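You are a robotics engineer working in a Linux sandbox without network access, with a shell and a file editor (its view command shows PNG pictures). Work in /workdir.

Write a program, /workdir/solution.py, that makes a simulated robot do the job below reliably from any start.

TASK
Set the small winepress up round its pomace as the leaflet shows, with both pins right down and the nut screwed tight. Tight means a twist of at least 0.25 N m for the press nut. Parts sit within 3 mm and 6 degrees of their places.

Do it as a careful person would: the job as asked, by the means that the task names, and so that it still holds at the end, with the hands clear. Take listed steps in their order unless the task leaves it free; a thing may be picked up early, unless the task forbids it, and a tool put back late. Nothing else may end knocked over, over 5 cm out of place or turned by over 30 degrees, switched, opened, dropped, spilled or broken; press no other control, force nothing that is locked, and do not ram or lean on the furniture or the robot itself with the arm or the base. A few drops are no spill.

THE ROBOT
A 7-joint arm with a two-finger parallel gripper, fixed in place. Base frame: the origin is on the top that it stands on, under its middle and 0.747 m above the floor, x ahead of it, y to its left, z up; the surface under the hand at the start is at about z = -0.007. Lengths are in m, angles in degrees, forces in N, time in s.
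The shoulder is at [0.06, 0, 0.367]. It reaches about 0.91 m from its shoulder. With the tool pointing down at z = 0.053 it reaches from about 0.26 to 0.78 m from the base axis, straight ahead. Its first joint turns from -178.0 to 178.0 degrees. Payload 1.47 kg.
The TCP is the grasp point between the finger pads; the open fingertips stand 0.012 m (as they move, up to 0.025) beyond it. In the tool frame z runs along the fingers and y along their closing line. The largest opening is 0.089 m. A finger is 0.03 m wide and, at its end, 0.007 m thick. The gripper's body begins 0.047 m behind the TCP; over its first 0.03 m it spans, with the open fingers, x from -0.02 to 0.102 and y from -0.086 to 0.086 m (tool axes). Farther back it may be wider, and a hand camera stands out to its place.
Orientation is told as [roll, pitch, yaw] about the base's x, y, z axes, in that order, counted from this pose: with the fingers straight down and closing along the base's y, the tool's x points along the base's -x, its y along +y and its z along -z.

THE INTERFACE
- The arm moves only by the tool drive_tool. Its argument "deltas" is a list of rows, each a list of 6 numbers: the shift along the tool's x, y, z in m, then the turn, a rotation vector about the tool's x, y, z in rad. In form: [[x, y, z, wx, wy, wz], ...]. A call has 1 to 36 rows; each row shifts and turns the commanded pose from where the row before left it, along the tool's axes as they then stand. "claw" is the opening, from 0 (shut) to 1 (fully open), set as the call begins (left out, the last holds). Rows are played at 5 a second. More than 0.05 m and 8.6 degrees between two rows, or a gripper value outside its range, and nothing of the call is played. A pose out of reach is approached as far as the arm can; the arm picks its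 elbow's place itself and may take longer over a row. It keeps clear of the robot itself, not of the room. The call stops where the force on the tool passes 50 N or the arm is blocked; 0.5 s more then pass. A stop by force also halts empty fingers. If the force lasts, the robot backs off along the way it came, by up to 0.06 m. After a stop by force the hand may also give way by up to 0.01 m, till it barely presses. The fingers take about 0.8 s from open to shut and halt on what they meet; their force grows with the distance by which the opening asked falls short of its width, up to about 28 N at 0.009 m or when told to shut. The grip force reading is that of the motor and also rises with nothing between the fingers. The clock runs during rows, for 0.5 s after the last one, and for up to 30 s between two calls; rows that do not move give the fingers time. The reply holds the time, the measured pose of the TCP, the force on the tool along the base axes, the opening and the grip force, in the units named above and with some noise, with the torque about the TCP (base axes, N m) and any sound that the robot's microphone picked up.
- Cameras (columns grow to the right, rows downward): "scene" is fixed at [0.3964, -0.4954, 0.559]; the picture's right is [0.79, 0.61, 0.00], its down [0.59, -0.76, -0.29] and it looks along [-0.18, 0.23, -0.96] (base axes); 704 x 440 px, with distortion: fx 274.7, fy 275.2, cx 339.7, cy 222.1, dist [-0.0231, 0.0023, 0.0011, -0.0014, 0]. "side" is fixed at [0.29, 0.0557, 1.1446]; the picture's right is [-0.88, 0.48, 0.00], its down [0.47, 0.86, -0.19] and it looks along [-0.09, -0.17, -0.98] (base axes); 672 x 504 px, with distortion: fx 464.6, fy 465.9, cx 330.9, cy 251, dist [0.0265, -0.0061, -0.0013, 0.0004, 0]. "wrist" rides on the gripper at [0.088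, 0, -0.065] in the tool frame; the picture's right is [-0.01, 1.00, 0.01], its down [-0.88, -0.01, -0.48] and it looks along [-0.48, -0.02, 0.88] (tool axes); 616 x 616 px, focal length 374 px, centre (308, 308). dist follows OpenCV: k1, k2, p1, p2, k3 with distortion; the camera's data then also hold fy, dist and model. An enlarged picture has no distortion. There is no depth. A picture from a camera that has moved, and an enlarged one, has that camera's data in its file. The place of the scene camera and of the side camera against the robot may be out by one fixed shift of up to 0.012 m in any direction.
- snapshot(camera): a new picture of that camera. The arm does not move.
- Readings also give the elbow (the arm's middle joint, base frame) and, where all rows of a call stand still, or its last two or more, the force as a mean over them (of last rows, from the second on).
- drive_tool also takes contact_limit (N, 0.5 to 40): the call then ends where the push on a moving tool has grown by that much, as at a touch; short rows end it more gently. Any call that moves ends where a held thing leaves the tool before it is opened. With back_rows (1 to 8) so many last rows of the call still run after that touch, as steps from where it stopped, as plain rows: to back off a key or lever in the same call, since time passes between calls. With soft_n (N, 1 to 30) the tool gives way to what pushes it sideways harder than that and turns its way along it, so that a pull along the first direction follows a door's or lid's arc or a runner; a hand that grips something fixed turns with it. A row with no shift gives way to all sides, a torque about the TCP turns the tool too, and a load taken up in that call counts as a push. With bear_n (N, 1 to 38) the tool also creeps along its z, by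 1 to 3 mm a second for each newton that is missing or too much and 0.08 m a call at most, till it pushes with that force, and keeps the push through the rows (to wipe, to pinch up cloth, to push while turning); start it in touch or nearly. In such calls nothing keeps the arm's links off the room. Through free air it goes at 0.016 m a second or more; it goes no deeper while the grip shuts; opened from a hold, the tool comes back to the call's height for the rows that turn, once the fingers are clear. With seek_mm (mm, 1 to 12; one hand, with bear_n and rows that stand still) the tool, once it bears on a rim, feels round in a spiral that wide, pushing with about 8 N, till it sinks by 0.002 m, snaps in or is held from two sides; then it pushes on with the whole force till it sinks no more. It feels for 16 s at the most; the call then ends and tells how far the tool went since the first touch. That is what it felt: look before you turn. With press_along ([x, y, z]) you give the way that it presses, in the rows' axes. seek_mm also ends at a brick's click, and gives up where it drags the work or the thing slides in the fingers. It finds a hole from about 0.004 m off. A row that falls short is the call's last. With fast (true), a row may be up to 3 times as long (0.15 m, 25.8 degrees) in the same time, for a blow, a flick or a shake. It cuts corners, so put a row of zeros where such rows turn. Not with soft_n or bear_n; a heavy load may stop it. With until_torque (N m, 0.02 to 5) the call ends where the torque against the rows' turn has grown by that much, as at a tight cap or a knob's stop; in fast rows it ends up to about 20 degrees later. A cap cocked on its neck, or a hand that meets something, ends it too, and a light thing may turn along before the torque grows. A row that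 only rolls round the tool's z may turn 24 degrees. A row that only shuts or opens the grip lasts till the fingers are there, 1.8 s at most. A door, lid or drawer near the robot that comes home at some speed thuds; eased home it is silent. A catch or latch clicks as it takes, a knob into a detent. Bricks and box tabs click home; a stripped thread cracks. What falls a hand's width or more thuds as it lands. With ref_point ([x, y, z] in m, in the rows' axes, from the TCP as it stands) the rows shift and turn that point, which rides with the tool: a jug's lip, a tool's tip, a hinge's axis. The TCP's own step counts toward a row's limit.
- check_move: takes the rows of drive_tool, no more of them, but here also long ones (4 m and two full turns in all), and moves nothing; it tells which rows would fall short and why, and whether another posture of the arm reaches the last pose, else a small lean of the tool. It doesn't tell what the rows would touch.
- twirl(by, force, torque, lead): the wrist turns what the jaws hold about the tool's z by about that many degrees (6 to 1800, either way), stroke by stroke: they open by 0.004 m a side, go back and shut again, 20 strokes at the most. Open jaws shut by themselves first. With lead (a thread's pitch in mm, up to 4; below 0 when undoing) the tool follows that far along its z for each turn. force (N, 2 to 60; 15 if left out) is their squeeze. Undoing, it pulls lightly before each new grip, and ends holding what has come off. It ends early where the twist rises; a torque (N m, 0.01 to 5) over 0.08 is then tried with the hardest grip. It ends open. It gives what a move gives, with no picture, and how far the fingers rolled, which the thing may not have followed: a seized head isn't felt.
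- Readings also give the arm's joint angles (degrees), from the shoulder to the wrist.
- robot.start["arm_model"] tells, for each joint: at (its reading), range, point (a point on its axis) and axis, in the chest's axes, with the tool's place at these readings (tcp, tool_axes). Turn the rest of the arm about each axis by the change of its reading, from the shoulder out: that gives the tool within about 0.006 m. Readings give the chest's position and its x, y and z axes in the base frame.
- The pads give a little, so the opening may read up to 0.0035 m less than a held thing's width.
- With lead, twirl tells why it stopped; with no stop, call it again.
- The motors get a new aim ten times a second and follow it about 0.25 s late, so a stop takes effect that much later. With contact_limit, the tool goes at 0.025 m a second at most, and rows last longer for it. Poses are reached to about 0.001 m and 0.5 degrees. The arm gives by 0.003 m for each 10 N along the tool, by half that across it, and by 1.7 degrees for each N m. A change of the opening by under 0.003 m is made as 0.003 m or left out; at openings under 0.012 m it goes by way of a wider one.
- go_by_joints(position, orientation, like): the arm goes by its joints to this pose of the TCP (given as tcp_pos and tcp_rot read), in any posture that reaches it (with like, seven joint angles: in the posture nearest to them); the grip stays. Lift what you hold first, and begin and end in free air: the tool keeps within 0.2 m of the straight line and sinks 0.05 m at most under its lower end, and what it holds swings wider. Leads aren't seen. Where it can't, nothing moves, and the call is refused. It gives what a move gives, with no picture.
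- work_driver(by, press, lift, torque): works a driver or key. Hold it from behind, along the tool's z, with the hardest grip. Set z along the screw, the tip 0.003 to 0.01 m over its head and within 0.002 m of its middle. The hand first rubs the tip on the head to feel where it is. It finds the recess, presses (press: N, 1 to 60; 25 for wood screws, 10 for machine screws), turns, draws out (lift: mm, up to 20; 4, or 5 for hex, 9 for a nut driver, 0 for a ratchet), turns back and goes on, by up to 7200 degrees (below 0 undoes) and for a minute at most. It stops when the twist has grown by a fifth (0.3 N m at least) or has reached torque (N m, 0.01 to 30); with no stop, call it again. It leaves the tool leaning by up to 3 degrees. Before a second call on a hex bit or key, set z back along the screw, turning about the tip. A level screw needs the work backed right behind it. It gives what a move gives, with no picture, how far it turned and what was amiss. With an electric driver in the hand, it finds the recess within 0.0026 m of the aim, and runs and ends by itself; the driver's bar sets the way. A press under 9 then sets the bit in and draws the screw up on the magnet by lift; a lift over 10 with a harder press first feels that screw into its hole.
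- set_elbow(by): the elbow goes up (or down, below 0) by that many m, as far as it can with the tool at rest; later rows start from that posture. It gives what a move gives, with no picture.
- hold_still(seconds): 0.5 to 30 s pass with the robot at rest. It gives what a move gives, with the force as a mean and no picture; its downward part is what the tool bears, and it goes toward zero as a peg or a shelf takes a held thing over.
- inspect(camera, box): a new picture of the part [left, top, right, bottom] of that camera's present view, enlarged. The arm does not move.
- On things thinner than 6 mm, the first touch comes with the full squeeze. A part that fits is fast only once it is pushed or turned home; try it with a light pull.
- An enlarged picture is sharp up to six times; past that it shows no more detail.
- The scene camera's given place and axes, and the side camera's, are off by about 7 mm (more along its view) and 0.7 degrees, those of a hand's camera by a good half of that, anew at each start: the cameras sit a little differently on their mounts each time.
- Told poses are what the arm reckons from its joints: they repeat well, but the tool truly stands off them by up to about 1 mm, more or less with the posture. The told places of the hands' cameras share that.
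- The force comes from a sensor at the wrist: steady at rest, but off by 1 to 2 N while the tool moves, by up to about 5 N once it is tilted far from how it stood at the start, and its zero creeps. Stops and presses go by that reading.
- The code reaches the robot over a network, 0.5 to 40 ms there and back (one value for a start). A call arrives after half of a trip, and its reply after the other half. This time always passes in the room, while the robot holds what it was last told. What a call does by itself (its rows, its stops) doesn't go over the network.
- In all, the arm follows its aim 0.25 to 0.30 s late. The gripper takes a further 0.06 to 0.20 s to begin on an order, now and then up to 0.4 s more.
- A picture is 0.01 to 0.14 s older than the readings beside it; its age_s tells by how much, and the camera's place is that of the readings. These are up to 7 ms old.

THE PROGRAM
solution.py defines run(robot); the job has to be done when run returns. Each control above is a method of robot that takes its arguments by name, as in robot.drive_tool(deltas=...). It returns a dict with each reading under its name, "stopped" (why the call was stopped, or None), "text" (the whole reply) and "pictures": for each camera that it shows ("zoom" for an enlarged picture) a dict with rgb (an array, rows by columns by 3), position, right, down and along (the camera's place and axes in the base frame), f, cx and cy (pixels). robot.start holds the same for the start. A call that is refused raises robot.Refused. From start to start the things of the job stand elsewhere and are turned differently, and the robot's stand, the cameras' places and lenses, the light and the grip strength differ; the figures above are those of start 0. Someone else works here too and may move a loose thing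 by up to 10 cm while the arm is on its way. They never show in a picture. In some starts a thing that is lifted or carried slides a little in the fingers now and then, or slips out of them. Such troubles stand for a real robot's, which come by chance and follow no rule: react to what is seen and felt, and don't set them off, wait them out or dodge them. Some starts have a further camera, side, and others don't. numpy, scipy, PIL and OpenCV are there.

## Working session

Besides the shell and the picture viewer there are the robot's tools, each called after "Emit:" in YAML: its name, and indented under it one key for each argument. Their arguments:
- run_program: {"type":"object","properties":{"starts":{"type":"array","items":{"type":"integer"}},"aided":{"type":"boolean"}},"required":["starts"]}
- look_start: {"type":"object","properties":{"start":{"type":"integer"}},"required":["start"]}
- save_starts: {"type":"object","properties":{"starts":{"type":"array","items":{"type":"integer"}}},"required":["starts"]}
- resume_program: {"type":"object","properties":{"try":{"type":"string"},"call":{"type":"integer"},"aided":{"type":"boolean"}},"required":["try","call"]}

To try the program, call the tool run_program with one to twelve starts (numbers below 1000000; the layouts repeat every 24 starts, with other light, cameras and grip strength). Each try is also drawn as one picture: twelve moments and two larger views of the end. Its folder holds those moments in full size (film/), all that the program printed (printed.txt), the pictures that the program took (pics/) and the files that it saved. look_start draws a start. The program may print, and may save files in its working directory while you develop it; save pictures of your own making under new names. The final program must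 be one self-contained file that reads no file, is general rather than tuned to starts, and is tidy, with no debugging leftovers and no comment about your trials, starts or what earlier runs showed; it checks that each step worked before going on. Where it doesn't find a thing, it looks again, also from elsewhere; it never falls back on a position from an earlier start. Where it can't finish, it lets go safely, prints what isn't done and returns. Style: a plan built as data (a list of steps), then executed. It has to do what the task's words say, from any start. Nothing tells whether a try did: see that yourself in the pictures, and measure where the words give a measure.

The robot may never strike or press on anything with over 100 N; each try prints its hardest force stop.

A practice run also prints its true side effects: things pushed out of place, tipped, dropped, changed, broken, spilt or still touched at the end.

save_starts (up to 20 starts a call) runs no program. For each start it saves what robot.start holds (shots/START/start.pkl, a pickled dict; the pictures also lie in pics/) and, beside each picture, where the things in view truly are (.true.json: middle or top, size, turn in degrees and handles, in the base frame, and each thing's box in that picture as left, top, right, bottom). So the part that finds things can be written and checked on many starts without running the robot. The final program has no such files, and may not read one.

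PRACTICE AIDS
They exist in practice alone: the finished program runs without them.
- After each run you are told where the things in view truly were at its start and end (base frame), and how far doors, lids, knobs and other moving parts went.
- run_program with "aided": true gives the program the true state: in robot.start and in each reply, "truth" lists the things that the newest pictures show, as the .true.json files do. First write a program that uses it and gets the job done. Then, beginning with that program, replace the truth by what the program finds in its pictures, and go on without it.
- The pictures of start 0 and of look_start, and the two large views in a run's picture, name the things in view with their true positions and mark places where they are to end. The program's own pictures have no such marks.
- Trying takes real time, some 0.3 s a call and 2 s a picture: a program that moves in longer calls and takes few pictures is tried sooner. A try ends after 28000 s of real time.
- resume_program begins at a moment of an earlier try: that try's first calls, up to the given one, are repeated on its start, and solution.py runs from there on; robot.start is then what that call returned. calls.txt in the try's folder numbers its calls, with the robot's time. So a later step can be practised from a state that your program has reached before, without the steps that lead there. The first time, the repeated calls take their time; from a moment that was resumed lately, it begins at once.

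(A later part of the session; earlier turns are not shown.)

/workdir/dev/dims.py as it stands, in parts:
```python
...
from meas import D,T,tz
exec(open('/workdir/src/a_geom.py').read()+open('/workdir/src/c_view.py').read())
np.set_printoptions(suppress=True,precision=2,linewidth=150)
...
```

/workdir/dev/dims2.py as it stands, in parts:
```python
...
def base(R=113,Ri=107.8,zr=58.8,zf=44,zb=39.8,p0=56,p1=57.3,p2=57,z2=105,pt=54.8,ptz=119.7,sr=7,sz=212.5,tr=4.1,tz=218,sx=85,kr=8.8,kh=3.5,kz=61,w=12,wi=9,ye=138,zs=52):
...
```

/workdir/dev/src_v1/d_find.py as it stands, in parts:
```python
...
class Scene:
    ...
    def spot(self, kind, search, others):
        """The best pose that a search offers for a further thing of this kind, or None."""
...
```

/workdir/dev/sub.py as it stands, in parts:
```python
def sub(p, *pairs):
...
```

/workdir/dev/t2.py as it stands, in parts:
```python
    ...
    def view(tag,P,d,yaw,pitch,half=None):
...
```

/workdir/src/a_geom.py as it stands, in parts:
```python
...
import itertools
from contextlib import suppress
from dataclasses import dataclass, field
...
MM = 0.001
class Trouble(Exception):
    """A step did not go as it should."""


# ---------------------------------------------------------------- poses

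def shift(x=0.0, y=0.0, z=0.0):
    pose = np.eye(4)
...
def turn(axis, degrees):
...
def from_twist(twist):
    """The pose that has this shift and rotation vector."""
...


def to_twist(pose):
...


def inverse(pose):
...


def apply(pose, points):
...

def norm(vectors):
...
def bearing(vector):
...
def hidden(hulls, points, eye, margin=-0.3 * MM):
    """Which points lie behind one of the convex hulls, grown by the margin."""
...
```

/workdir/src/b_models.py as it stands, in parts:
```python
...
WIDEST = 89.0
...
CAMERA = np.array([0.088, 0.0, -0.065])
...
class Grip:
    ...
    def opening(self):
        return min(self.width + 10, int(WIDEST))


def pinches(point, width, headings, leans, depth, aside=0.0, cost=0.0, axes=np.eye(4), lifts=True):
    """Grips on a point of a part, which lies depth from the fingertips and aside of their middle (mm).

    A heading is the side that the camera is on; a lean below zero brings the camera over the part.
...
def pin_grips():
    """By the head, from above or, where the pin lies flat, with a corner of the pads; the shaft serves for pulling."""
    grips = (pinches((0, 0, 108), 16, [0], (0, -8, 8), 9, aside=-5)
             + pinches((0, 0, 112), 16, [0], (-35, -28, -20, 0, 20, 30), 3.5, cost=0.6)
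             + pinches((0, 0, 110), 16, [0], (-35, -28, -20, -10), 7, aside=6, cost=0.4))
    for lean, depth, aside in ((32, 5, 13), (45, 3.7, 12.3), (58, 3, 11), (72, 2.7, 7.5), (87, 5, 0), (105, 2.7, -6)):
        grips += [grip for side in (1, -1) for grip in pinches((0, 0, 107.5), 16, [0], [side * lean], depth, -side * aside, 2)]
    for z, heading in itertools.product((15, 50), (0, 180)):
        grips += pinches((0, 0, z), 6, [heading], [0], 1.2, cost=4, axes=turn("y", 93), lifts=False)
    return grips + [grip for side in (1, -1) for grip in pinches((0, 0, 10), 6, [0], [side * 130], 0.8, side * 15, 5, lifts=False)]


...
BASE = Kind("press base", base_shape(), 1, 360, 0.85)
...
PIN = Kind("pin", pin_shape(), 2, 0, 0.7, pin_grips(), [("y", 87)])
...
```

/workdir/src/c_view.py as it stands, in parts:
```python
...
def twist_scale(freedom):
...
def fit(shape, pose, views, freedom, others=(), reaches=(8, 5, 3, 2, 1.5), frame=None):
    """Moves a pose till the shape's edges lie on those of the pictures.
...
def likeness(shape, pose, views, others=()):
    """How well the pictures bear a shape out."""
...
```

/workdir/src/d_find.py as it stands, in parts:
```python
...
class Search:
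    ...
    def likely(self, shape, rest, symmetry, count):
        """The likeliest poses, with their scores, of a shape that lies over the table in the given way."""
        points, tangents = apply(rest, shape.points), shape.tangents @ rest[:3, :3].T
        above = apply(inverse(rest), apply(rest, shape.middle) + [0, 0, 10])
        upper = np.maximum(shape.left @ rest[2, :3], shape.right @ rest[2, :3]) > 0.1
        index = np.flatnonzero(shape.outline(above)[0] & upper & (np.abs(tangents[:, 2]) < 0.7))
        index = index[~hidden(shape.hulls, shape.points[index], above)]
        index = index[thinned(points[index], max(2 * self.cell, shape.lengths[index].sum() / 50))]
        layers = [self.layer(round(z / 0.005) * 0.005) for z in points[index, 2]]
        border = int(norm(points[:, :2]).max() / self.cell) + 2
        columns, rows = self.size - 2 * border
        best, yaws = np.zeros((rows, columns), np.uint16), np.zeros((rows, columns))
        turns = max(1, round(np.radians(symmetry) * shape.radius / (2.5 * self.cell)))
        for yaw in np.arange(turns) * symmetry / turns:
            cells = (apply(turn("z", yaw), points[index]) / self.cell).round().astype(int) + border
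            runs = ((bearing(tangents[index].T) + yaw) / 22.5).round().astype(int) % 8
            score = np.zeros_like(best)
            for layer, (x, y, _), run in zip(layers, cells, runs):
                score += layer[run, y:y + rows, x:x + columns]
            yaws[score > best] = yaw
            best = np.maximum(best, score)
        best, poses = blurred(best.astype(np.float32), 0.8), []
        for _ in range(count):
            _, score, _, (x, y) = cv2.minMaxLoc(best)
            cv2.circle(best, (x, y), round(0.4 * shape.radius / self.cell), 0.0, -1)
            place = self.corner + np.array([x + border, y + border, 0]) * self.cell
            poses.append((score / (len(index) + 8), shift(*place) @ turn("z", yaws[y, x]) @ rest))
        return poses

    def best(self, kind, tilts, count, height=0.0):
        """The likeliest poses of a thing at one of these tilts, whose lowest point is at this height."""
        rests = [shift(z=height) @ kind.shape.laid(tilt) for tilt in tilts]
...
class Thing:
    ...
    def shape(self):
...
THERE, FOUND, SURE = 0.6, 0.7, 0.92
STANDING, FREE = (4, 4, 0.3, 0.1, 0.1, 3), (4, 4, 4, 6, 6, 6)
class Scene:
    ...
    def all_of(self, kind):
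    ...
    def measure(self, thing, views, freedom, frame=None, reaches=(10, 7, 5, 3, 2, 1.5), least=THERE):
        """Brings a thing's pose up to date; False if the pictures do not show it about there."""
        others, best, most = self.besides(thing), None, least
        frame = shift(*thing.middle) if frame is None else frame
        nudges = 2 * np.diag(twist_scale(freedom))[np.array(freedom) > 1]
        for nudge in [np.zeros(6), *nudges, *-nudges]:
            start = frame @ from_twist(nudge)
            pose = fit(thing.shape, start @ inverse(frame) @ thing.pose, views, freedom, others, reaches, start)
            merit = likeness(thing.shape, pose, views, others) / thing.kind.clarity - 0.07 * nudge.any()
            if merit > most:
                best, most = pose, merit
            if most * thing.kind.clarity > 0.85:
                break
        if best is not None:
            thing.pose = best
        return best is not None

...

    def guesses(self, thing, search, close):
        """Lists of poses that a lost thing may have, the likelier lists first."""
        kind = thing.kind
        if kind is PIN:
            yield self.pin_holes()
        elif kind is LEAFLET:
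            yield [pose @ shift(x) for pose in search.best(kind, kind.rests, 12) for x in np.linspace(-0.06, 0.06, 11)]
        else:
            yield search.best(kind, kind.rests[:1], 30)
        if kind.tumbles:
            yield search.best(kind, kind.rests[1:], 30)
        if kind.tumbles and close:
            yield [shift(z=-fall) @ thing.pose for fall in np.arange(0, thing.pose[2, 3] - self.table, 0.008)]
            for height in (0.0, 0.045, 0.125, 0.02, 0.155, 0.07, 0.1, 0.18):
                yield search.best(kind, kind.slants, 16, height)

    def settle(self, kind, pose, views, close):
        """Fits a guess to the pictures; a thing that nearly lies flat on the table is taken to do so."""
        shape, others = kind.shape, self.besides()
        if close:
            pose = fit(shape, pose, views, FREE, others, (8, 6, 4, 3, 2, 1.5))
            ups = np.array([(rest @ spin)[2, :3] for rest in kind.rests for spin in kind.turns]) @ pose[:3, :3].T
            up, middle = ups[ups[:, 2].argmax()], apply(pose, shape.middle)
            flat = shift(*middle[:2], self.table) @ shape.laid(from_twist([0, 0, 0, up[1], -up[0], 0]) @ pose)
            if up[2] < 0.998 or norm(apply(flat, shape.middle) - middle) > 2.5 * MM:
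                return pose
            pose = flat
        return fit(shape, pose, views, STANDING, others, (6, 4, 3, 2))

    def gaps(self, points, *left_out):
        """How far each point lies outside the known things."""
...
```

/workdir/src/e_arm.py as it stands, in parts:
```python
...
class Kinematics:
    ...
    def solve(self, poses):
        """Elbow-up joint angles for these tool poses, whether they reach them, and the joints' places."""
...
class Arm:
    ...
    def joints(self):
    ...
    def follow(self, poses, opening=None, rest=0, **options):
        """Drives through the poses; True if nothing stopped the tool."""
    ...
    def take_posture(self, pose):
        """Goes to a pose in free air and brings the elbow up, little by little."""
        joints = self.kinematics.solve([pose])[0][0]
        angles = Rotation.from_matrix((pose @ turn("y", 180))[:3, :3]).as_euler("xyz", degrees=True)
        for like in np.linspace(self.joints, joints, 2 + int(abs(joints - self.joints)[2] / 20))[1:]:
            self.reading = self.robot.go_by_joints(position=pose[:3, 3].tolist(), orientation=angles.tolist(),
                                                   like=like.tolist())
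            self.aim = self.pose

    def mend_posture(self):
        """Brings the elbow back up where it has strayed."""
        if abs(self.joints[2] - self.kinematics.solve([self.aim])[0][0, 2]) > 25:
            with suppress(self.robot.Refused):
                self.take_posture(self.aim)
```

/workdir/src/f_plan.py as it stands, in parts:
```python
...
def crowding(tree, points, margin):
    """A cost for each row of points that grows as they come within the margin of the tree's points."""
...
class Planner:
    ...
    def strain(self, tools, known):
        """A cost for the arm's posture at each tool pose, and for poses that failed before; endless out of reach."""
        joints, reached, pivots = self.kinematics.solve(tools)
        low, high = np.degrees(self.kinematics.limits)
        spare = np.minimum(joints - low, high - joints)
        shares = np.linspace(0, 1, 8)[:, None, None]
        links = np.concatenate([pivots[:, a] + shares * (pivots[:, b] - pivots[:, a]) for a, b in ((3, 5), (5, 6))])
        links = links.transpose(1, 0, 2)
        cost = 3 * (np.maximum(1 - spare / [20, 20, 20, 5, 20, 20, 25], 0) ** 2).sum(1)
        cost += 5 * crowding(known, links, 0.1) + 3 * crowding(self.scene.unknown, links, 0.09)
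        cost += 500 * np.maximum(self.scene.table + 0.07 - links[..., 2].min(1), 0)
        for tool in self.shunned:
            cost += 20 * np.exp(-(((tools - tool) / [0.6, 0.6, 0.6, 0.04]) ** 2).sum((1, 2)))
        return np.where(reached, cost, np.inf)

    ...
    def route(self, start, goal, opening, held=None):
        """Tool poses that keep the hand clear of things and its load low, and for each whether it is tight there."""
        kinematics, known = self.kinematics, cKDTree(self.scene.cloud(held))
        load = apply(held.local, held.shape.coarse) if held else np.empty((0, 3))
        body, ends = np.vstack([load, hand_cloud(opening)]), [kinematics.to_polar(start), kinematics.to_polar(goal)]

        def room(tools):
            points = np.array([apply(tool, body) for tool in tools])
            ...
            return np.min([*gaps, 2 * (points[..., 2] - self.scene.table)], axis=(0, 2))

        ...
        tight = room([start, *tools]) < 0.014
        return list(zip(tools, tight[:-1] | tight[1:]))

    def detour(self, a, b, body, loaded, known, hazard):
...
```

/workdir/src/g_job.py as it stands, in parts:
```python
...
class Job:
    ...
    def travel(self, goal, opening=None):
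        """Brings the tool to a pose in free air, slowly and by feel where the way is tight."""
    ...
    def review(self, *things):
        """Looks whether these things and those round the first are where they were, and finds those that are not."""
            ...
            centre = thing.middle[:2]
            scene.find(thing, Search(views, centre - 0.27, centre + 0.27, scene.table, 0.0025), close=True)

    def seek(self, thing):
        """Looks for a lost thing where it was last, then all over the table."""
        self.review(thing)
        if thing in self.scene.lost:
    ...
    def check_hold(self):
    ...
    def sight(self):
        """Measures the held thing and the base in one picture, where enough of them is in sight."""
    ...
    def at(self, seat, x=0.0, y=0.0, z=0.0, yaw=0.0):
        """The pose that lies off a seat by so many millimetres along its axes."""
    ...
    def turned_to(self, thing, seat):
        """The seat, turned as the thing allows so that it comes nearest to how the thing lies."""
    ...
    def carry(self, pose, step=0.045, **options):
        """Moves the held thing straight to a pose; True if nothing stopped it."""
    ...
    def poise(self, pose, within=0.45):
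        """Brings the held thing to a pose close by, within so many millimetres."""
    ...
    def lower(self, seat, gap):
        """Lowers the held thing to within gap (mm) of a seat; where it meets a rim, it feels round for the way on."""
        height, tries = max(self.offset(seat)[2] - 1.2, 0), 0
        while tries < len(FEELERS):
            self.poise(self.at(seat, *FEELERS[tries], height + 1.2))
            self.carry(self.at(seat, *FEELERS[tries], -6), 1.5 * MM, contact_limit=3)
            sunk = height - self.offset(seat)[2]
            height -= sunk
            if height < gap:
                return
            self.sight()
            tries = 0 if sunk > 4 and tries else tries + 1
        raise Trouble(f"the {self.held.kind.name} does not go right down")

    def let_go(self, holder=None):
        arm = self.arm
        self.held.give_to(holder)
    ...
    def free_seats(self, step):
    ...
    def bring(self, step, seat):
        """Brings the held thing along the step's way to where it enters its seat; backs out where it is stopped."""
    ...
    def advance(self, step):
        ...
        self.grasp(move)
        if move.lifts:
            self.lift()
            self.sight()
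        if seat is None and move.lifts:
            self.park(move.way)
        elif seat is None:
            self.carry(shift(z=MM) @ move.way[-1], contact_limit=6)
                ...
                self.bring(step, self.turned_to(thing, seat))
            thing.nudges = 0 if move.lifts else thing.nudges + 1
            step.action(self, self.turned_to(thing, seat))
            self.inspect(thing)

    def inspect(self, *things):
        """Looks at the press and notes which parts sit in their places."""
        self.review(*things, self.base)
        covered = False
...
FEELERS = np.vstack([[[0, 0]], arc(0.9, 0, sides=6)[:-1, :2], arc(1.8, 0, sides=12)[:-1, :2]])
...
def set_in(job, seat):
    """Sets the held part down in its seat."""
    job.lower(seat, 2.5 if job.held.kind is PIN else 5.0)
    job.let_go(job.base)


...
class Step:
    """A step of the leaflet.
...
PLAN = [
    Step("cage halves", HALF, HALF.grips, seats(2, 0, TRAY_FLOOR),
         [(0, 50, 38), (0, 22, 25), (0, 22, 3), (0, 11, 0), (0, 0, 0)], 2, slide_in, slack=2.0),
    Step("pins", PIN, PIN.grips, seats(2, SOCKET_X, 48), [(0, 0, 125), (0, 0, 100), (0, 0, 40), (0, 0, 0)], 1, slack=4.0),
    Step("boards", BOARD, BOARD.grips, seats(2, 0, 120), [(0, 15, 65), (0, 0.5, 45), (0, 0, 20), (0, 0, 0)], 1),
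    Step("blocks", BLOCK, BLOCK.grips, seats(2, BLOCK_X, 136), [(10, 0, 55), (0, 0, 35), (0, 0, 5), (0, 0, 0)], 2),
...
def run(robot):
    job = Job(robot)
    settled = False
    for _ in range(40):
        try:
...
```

```bash
cd /workdir && cat > /tmp/e.py <<'E'
exec(open('dev/sub.py').read())
sub('src/a_geom.py','''    """A step did not go as it should."""
''','''    """A step did not go as it should."""


class Stuck(Trouble):
    """A held part was stopped on its way."""
''')
sub('src/e_arm.py','[0][0, 2]) > 25:','[0][0, 2]) > 18:','[2] / 20))','[2] / 28))')
sub('src/f_plan.py','''        cost += 5 * crowding(known''','''        cost += np.minimum(joints[:, 1] / 15 + 1.3, 0) ** 2 + np.minimum(norm(pivots[:, 5, :2] - pivots[:, 0, :2]) / 0.05 - 4, 0) ** 2
        cost += 5 * crowding(known''',
'''"""Tool poses that keep the hand clear of things and its load low, and for each whether it is tight there."""''','''"""Legs that keep the hand clear of things and its load low: each has its tool poses and whether it is tight."""''',
'''        return list(zip(tools, tight[:-1] | tight[1:]))
''','''        swing = np.cumsum(abs(np.diff(kinematics.solve([start, *tools])[0][:, 0])) + 1)
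        legs = itertools.groupby(zip(tools, tight[:-1] | tight[1:], swing // 33), lambda row: row[1:])
        return [([row[0] for row in rows], tight) for (tight, _), rows in legs]
''')
sub('src/d_find.py','''        nudges = 2 * np.diag…        if best is not None''','''        scale = twist_scale(freedom)
        nudges = 2 * np.diag(scale)[np.array(freedom) > 1]
        for nudge in [np.zeros(6), *nudges, *-nudges]:
            start = frame @ from_twist(nudge)
            pose = fit(thing.shape, start @ inverse(frame) @ thing.pose, views, freedom, others, reaches, start)
            change = norm(to_twist(inverse(frame) @ pose @ inverse(thing.pose) @ frame) / scale)
            merit = likeness(thing.shape, pose, views, others) / thing.kind.clarity - 0.007 * min(change ** 2, 12)
            if merit > most:
                best, most = pose, merit
            if most > SURE and len(views) > 1:
                break
''',
'''    def guesses(self, thing, search, close):
        """Lists of poses that a lost thing may have, the likelier lists first."""
        kind = thing.kind
''','''    def guesses(self, thing, search, close):
        """Lists of poses that a lost thing may have, the likelier lists first."""
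        kind = thing.kind
        yield [base.pose @ seat for base in self.all_of(BASE) for step in PLAN if step.kind is kind for seat in step.seats]
''',
'''        """Fits a guess to the pictures; a thing that nearly lies flat on the table is taken to do so."""''',
'''        """Fits a guess to the pictures, as lying flat on the table or else on a thing; None if it does neither."""''',
'''                return pose
            pose = flat
        return fit(shape, pose, views, STANDING, others, (6, 4, 3, 2))
''','''                return pose if self.gaps(apply(pose, shape.cloud)).min() < 5 * MM else None
            pose = flat
        return fit(shape, pose, views, STANDING, others, (6, 4, 3, 2))
''',
'''"""Whether a shape could lie so: on the table or on a thing, and inside of none."""…    def find''','''"""Whether a shape that lies so is over the table and inside of no thing."""
        body = apply(pose, shape.cloud)
        return (self.gaps(body) < 0).mean() < 0.3 and body[:, 2].min() > self.table - 5 * MM

''',
'''                merit = likeness(thing.shape, pose, views, others) / thing.kind.clarity
                if merit''','''                merit = 0 if pose is None else likeness(thing.shape, pose, views, others) / thing.kind.clarity
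                if merit''')
sub('src/g_job.py','''        route = self.planner.route(…            self.check_hold()''','''        for tools, tight in self.planner.route(arm.aim, goal, round(max(arm.opening, opening or 0)), self.held):
            free = arm.follow(tools, opening, **({"contact_limit": 8} if tight else {}))
''',
'''close=True)

''','''close=True)
        if any(thing in scene.lost for thing in things):
            self.planner.shunned += [view.tool for view in views]

''',
'''        """Looks for a lost thing where it was last, then all over the table."""…    # ---- measuring''','''        """Looks for a lost thing where it was last, then all over the table, then closely at the likeliest spot."""
        last = thing.pose
        for look in (lambda: self.review(thing), self.survey, lambda: self.review(thing)):
            look()
            if thing not in self.scene.lost:
                return
        thing.pose = last
        raise Trouble(f"a {thing.kind.name} was not found")

''',
'''        height, tries = max(…    def let_go''','''        height, tries = max(self.offset(seat)[2] - 1.2, 0), 0
        feelers = apply(turn("z", bearing((inverse(self.at(seat)) @ self.arm.aim)[:, 1])), FEELERS)
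        for _ in range(14):
            self.poise(self.at(seat, *feelers[tries, :2], height + 1.2))
            self.carry(self.at(seat, *feelers[tries, :2], -6), 1.5 * MM, contact_limit=3)
            sunk = height - self.offset(seat)[2]
            height -= sunk
            if height < gap:
                return
            self.sight()
            tries = 0 if sunk > 4 and tries else tries + 1
        raise Stuck(f"the {self.held.kind.name} does not go right down")

''',
'''    def bring(self, step, seat):…    def advance''','''    def deliver(self, step, seat):
        """Brings the held thing along the step's way and puts it in; where it is stopped, it backs out and starts anew."""
        for _ in range(3):
            passed = []
            try:
                for offset in step.way[:step.entry + 1]:
                    free = self.carry(self.at(seat, *offset), 4 * MM, contact_limit=3)
                    self.sight()
                    if not free and norm(self.offset(seat) - offset) > 2:
                        raise Stuck
                    self.poise(self.at(seat, *offset), 1.0)
                    passed.append(offset)
                return step.action(self, seat)
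            except Stuck:
                for offset in reversed(passed):
                    self.carry(self.at(seat, *offset), contact_limit=10)
        raise Trouble(f"the {step.kind.name} does not go into its place")

''',
'''            if move.lifts:
                self.travel(move.way[0] @ inverse(thing.local))
                self.bring(step, self.turned_to(thing, seat))
            thing.nudges = 0 if move.lifts else thing.nudges + 1
            step.action(self, self.turned_to(thing, seat))
''','''            thing.nudges = 0 if move.lifts else thing.nudges + 1
            if move.lifts:
                self.travel(move.way[0] @ inverse(thing.local))
                self.deliver(step, self.turned_to(thing, seat))
            else:
                step.action(self, self.turned_to(thing, seat))
''',
'FEELERS = …\n','''FEELERS = [(x, y, 0) for x, y in [(0, 0), (0, 1.2), (0, -1.2), (1, 0), (-1, 0), (0, 2.6), (0, -2.6), (0, 4.2), (0, -4.2),
                                  (1.5, 1.5), (-1.5, -1.5), (1.5, -1.5), (-1.5, 1.5), (0, 0), (0, 0)]]''',
'''    job.lower(seat, 2.5 if job.held.kind is PIN else 5.0)
''','''    job.lower(seat, 2.5 if job.held.kind is PIN else 5.0)
    job.held.pose = job.at(seat, *job.offset(seat)[:2] / 2)
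''',
'''    settled = False
    for _ in range(40):''','''    settled, rounds = False, Counter()
    while max(rounds.values(), default=0) < 12:
        rounds[sum(len(job.free_seats(step)) for step in PLAN)] += 1''',
'Step("pins", PIN, PIN.grips,','Step("pins", PIN, [grip for grip in PIN.grips if grip.shows([0, 0, 0], PIN.shape.hulls[1:])],')
sub('src/a_geom.py','from contextlib','from collections import Counter\nfrom contextlib')
sub('src/b_models.py','''        return min(self.width + 10, int(WIDEST))
''','''        return min(self.width + 10, int(WIDEST))

    def shows(self, point, hulls):
        """Whether the hand camera sees this point of the part well past these of its solids."""
        return not hidden(hulls, np.array([point]), apply(self.tool, CAMERA), 2 * MM)[0]
''',
'''             + pinches((0, 0, 112), 16, [0], (-35, -28, -20, 0, 20, 30), 3.5, cost=0.6)
             + pinches((0, 0, 110), 16, [0], (-35, -28, -20, -10), 7, aside=6, cost=0.4))''',
'''             + pinches((0, 0, 112), 16, [0], (-35, -28, -20, 0, 20, 30), 3.5, cost=0.6)
             + pinches((0, 0, 110), 16, [0], (-68, -35, -20, -10), 7, aside=6, cost=0.4)
             + pinches((0, 0, 110), 16, [0], (18, 28, 34, 40), 7, aside=-7, cost=0.2))''')
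E
python3 /tmp/e.py; cat dev/plan0.py
```

```text
exec(open('/workdir/dev/lib.py').read())
class R: Refused=KeyError; start=pickle.load(open('/workdir/shots/0/start.pkl','rb'))
def job_of(i):
    j=Job(R); sc=j.scene; sc.table,th,u=pickle.load(open(f'/tmp/scene{i}.pkl','rb')); sc.unknown=cKDTree(u); sc.things=[Thing(KN[n],p) for n,p in th]; j.base=sc.things[0]; sc.lost=[]; return j
def play(j,step,only=None):
    o=[]
    for _ in range(6):
        if not j.free_seats(step) or (only and only.seat is not None): break
        try: m,seat=min((j.plan(step,t) for t in ([only] if only else j.scene.all_of(step.kind)) if t.seat is None),key=lambda p:p[0].cost)
        except Trouble as e: o.append('STUCK'); break
        a=j.kinematics.to_polar(m.way[-1]@m.put@m.grip.tool); m.thing.pose=m.way[-1]; m.thing.seat=seat
        o.append(f"{m.cost-15:.0f}/{a[4]:.0f}" if seat is not None else f"PARK{m.cost-15:.0f}t{tilt_of(m.way[-1]):.0f}")
        if m.cost>130 and m.lifts and m.thing.kind is not PIN: p=m.way[-1]; m.thing.pose=shift(*p[:2,3],j.scene.table)@turn('z',yaw_of(p))
    return ' '.join(o)
if __name__=='__main__':
  for i in map(int,sys.argv[1:]):
    j=job_of(i); t0=time.time()
    print(f'{i:2d}',' | '.join(play(j,s) for s in PLAN),round(time.time()-t0),flush=True)
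```

```bash
cd /workdir && wc -l src/*.py dev/*.py && cat dev/build.sh && cat dev/trace.py
```

```text
   212 src/a_geom.py
   274 src/b_models.py
   254 src/c_view.py
   249 src/d_find.py
   151 src/e_arm.py
   279 src/f_plan.py
   497 src/g_job.py
    27 dev/cal0.py
    25 dev/cal1.py
    14 dev/cal2.py
    23 dev/carve0.py
    23 dev/det0.py
    19 dev/det1.py
    27 dev/det2.py
    63 dev/dims.py
    11 dev/dims2.py
     8 dev/grips.py
    15 dev/held.py
    12 dev/hoop.py
    30 dev/lay.py
    66 dev/lib.py
    65 dev/lib0.py
    41 dev/meas.py
    12 dev/mont.py
    18 dev/plan0.py
     9 dev/q.py
    13 dev/route0.py
     8 dev/sub.py
    10 dev/surv.py
    14 dev/t1.py
    29 dev/t2.py
    12 dev/t3.py
    23 dev/t4.py
    22 dev/t5.py
    32 dev/t6.py
    25 dev/t7.py
    18 dev/t8.py
    28 dev/t9.py
     9 dev/tr.py
   116 dev/trace.py
    15 dev/v1.py
    22 dev/v2.py
    26 dev/v3.py
    39 dev/v4.py
    20 dev/v5.py
    16 dev/why.py
  2921 total
#!/bin/bash
# build.sh [extra dev files...]
cd /workdir; cat src/*.py "$@" > solution.py; python3 -m py_compile solution.py && rm -rf __pycache__


# ======================= development tracing (not part of the final file)
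import pickle, time, traceback, os
np.set_printoptions(suppress=True, precision=1, linewidth=200, floatmode='fixed')
_L = open('log.txt', 'w'); _S = dict(job=None, n=0, truth=[], k=0, step=None)
import re
def log(a): print(re.sub(r'(?<=\S) +', ' ', a).replace('[ ', '['), file=_L, flush=True)
def _tw(p):
    t = to_twist(p); return np.r_[t[:3] * 1000, np.degrees(t[3:])]
def _rel(p):
    j = _S['job']; q = inverse(j.base.pose) @ p if j and j.base else p
    return np.r_[q[:3, 3] * 1000, yaw_of(q), np.degrees(q[:2, 2])]
_KNOWN = ('t:', 'tcp_', 'contact_force', 'ft_torque', 'opening', 'finger_force', 'joint angles', 'elbow', 'joints allow', 'chest', 'mean force', 'truth')
class _Robot:
    def __init__(s, r): s.r = r; s.start = r.start; s.Refused = r.Refused
    def __getattr__(s, name):
        f = getattr(s.r, name)
        def call(**kw):
            _S['n'] += 1
            try: r = f(**kw)
            except s.r.Refused as e: log(f"  #{_S['n']} {name} REFUSED {e}"); raise
            if 'truth' in r and name in ('snapshot', 'inspect'): _S['truth'] = r['truth']
            if name in ('snapshot', 'inspect'): _S['pic'] = _S['n']; return r
            extra = ' | '.join(l for l in r['text'].split('\n') if not l.startswith(_KNOWN))
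            extra = extra.replace('the force on the tool changed by as much as was asked', 'touch').split('; the commanded pose')[0] + (' |' + extra.split('; the commanded pose')[1].split('|', 1)[1] if '; the commanded pose' in extra and '|' in extra.split('; the commanded pose')[1] else '')
            if name == 'check_move':
                if 'every row' not in extra: log(f"  #{_S['n']} check: {extra}")
                return r
            p = shift(*r['tcp_pos']); p[:3, :3] = Rotation.from_euler('xyz', r['tcp_rot'], degrees=True).as_matrix(); p = p @ turn('y', 180)
            j = _S['job']; o = {k: (round(v, 2) if isinstance(v, float) else v) for k, v in kw.items() if k not in ('deltas', 'position', 'orientation', 'like')}
            w = ('H', _rel(p @ j.held.local)) if j and j.held and j.held.holder is j.arm else ('T', _rel(p @ DOWN))
            log(f"  #{_S['n']} {r['t']:.1f} {name[:2]}{len(kw.get('deltas', []))} {o or ''} {w[0]}{w[1]} F{r['contact_force']} Mz{r['ft_torque'][2]} o{r['opening']*1000:.1f} g{r['finger_force']:.0f} {[round(a) for a in r['joint angles']] if len(kw.get('deltas', 'x' * 9)) > 8 and 'contact_limit' not in kw else ''} {extra[:260]}".replace(', ', ',').replace('  ', ' ').replace('  ', ' ').replace("'", '').replace('contact_limit: ', 'cl'))
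            return r
        return call
def _overlay(view, shape, pose, others, tag):
    im = np.ascontiguousarray(view.rgb[:, :, ::-1]); k = 1232 / im.shape[1]
    im = cv2.resize(im, None, fx=k, fy=k, interpolation=cv2.INTER_CUBIC)
    for u in (view.project(apply(pose, shape.points[view.edges(shape, pose, others)])) + .5) * k - .5:
        cv2.circle(im, (int(u[0] * 16), int(u[1] * 16)), 20, (0, 255, 0), -1, cv2.LINE_AA, 4)
    cv2.imwrite(f"m{_S['pic']:03d}_{tag}.jpg", im)
_init = Job.__init__
def _ji(s, robot): _init(s, robot); _S['job'] = s
Job.__init__ = _ji
_lk = likeness
def likeness(shape, pose, views, others=()):
    v = _lk(shape, pose, views, others); _S['last'] = (v, pose); return v
def _truth(thing):
    c = apply(thing.pose, thing.shape.middle)
    T = [t for t in _S['truth'] if t['name'].endswith(thing.kind.name)]
    if not T: return ''
    t = min(T, key=lambda t: norm(c - t['centre']))
    return f"err{(c - t['centre']) * 1000} yaw{(yaw_of(thing.pose) - t['yaw'] + 90) % 180 - 90:.1f} tilt {tilt_of(thing.pose):.1f}/{t['tilt']}"
_me = Scene.measure
def _dump(s, thing, views, **k):
    j = _S['job']
    pickle.dump(dict(kind=thing.kind.name, held=thing.holder is j.arm, anchor=j.grip.anchor if j.grip else None, mount=j.arm.mount, truth=_S['truth'], table=s.table,
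        views=[(getattr(w, 'number', 0), w.tool, w.opening) for w in views], others=[(t.kind.name, t.pose) for t in s.things if t is not thing], **k), _M); _M.flush()
def _measure(s, thing, views, *a, **k):
    j = _S['job']; before = thing.pose; ok = _me(s, thing, views, *a, **k); pose = thing.pose; v = _lk(thing.shape, pose, views, s.besides(thing))
    fr = j.arm.pose @ j.grip.anchor if thing.holder is j.arm else before
    d = _tw(inverse(fr) @ pose @ inverse(before) @ fr); odd = not ok or v < .68 or norm(d[:3]) > 1.5 or norm(d[3:]) > 2
    log(f"  {'PIC' if odd else 'pic'}{_S['pic']}x{len(views)} {thing.kind.name}{' (held)' if thing.holder is j.arm else ''} {'' if ok else 'FAIL '}{v:.2f} d={d} at{_rel(pose)} {_truth(thing)}")
    if odd or len(views) == 1 and thing is not j.base: _overlay(views[-1], thing.shape, pose, s.besides(thing), thing.kind.name.replace(' ', ''))
    _dump(s, thing, views, before=before, after=pose, ok=ok, like=v, args=(a, k))
    return ok
_M = open('measures.pkl', 'wb')
Scene.measure = _measure
_fi = Scene.find
def _find(s, thing, search, close):
    before = thing.pose; t0 = time.process_time(); _fi(s, thing, search, close); ok = thing in s.things
    v = _lk(thing.shape, thing.pose, search.views, s.besides(thing))
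    log(f"  {'FIND' if close or not ok else 'find'}{_S['pic']} {thing.kind.name} close={close} ok={ok} {v:.2f} at{_rel(thing.pose)} {_truth(thing)} cpu {time.process_time() - t0:.0f}")
    if close: _overlay(search.views[-1], thing.shape, thing.pose, s.besides(thing), 'find' + thing.kind.name.replace(' ', ''))
    if close: _dump(s, thing, search.views, before=before, after=thing.pose, ok=ok, like=v, find=True)
Scene.find = _find
_vi = View.__init__
def _view(s, *a): _vi(s, *a); s.number = _S.get('pic', 0)
View.__init__ = _view
def _wrap(cls, name, show=lambda r: ''):
    f = getattr(cls, name)
    def g(s, *a, **k):
        t0 = time.process_time()
        if cls is Job: log(f"{name} {[getattr(x, 'name', None) or getattr(getattr(x, 'kind', None), 'name', '') for x in a]} (next call {_S['n'] + 1})")
        if name == 'advance': _save(s)
        try: r = f(s, *a, **k)
        except Trouble as e: log(f"!! {name}: {e}"); raise
        if cls is not Job: log(f"  {name} {show(r)} cpu {time.process_time() - t0:.1f}")
        return r
    setattr(cls, name, g)
def _save(s):
    T = s.scene.things
    pickle.dump(dict(table=s.scene.table, unknown=s.scene.unknown.data.astype(np.float16), mount=s.arm.mount, aim=s.arm.aim,
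        things=[(t.kind.name, t.local, T.index(t.holder) if t.holder in T else None) for t in T]), open(f"state{_S['n']}.pkl", 'wb'))
for _n in ('advance', 'park', 'grasp', 'let_go', 'survey', 'seek', 'aside', 'recover'):
    if hasattr(Job, _n): _wrap(Job, _n)
_pol = lambda p: (_S['job'].kinematics.to_polar(p) * [1, 1000, 1000, 1, 1, 1]).round().astype(int)
for _n in ('choose', 'slide'): _wrap(Planner, _n, lambda m: 'None' if m is None else f"cost {m.cost:.1f} g{(m.thing.kind.grips + [m.grip]).index(m.grip)} w{m.grip.width} pick{_pol(m.thing.pose @ m.take @ m.grip.tool)} put{_pol(m.way[-1] @ m.put @ m.grip.tool)}")
_wrap(Planner, 'outlook', lambda p: str(_pol(p)))
_wrap(Planner, 'route', lambda r: f'n{len(r)} tight{sum(t for _, t in r)} rz' + str([tuple(_pol(p)[1:3].tolist()) for p, _ in r[::5]]))
_mf = Job.inspect
def _inspect(s, *things):
    _mf(s, *things)
    for t in things:
        m = min((s.misfit(t, seat) for step in PLAN if step.kind is t.kind for seat in step.seats), key=sum)
        log(f"VERIFY {t.kind.name} {m[0]:.1f}/{m[1]:.1f}{'' if t.seat is not None else ' NO'} n{sum(t.seat is not None for t in s.scene.things)}@{_S['n']}")
Job.inspect = _inspect
_run = run
_print = print
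def print(*a, **k):
    if k or not isinstance(a[0], Exception): _print(*a, **k)
def run(robot):
    try: _run(_Robot(robot))
    except Exception as e:
        log(traceback.format_exc()); print('ERR', repr(e))
    log(f'cpu {time.process_time():.0f}')
```

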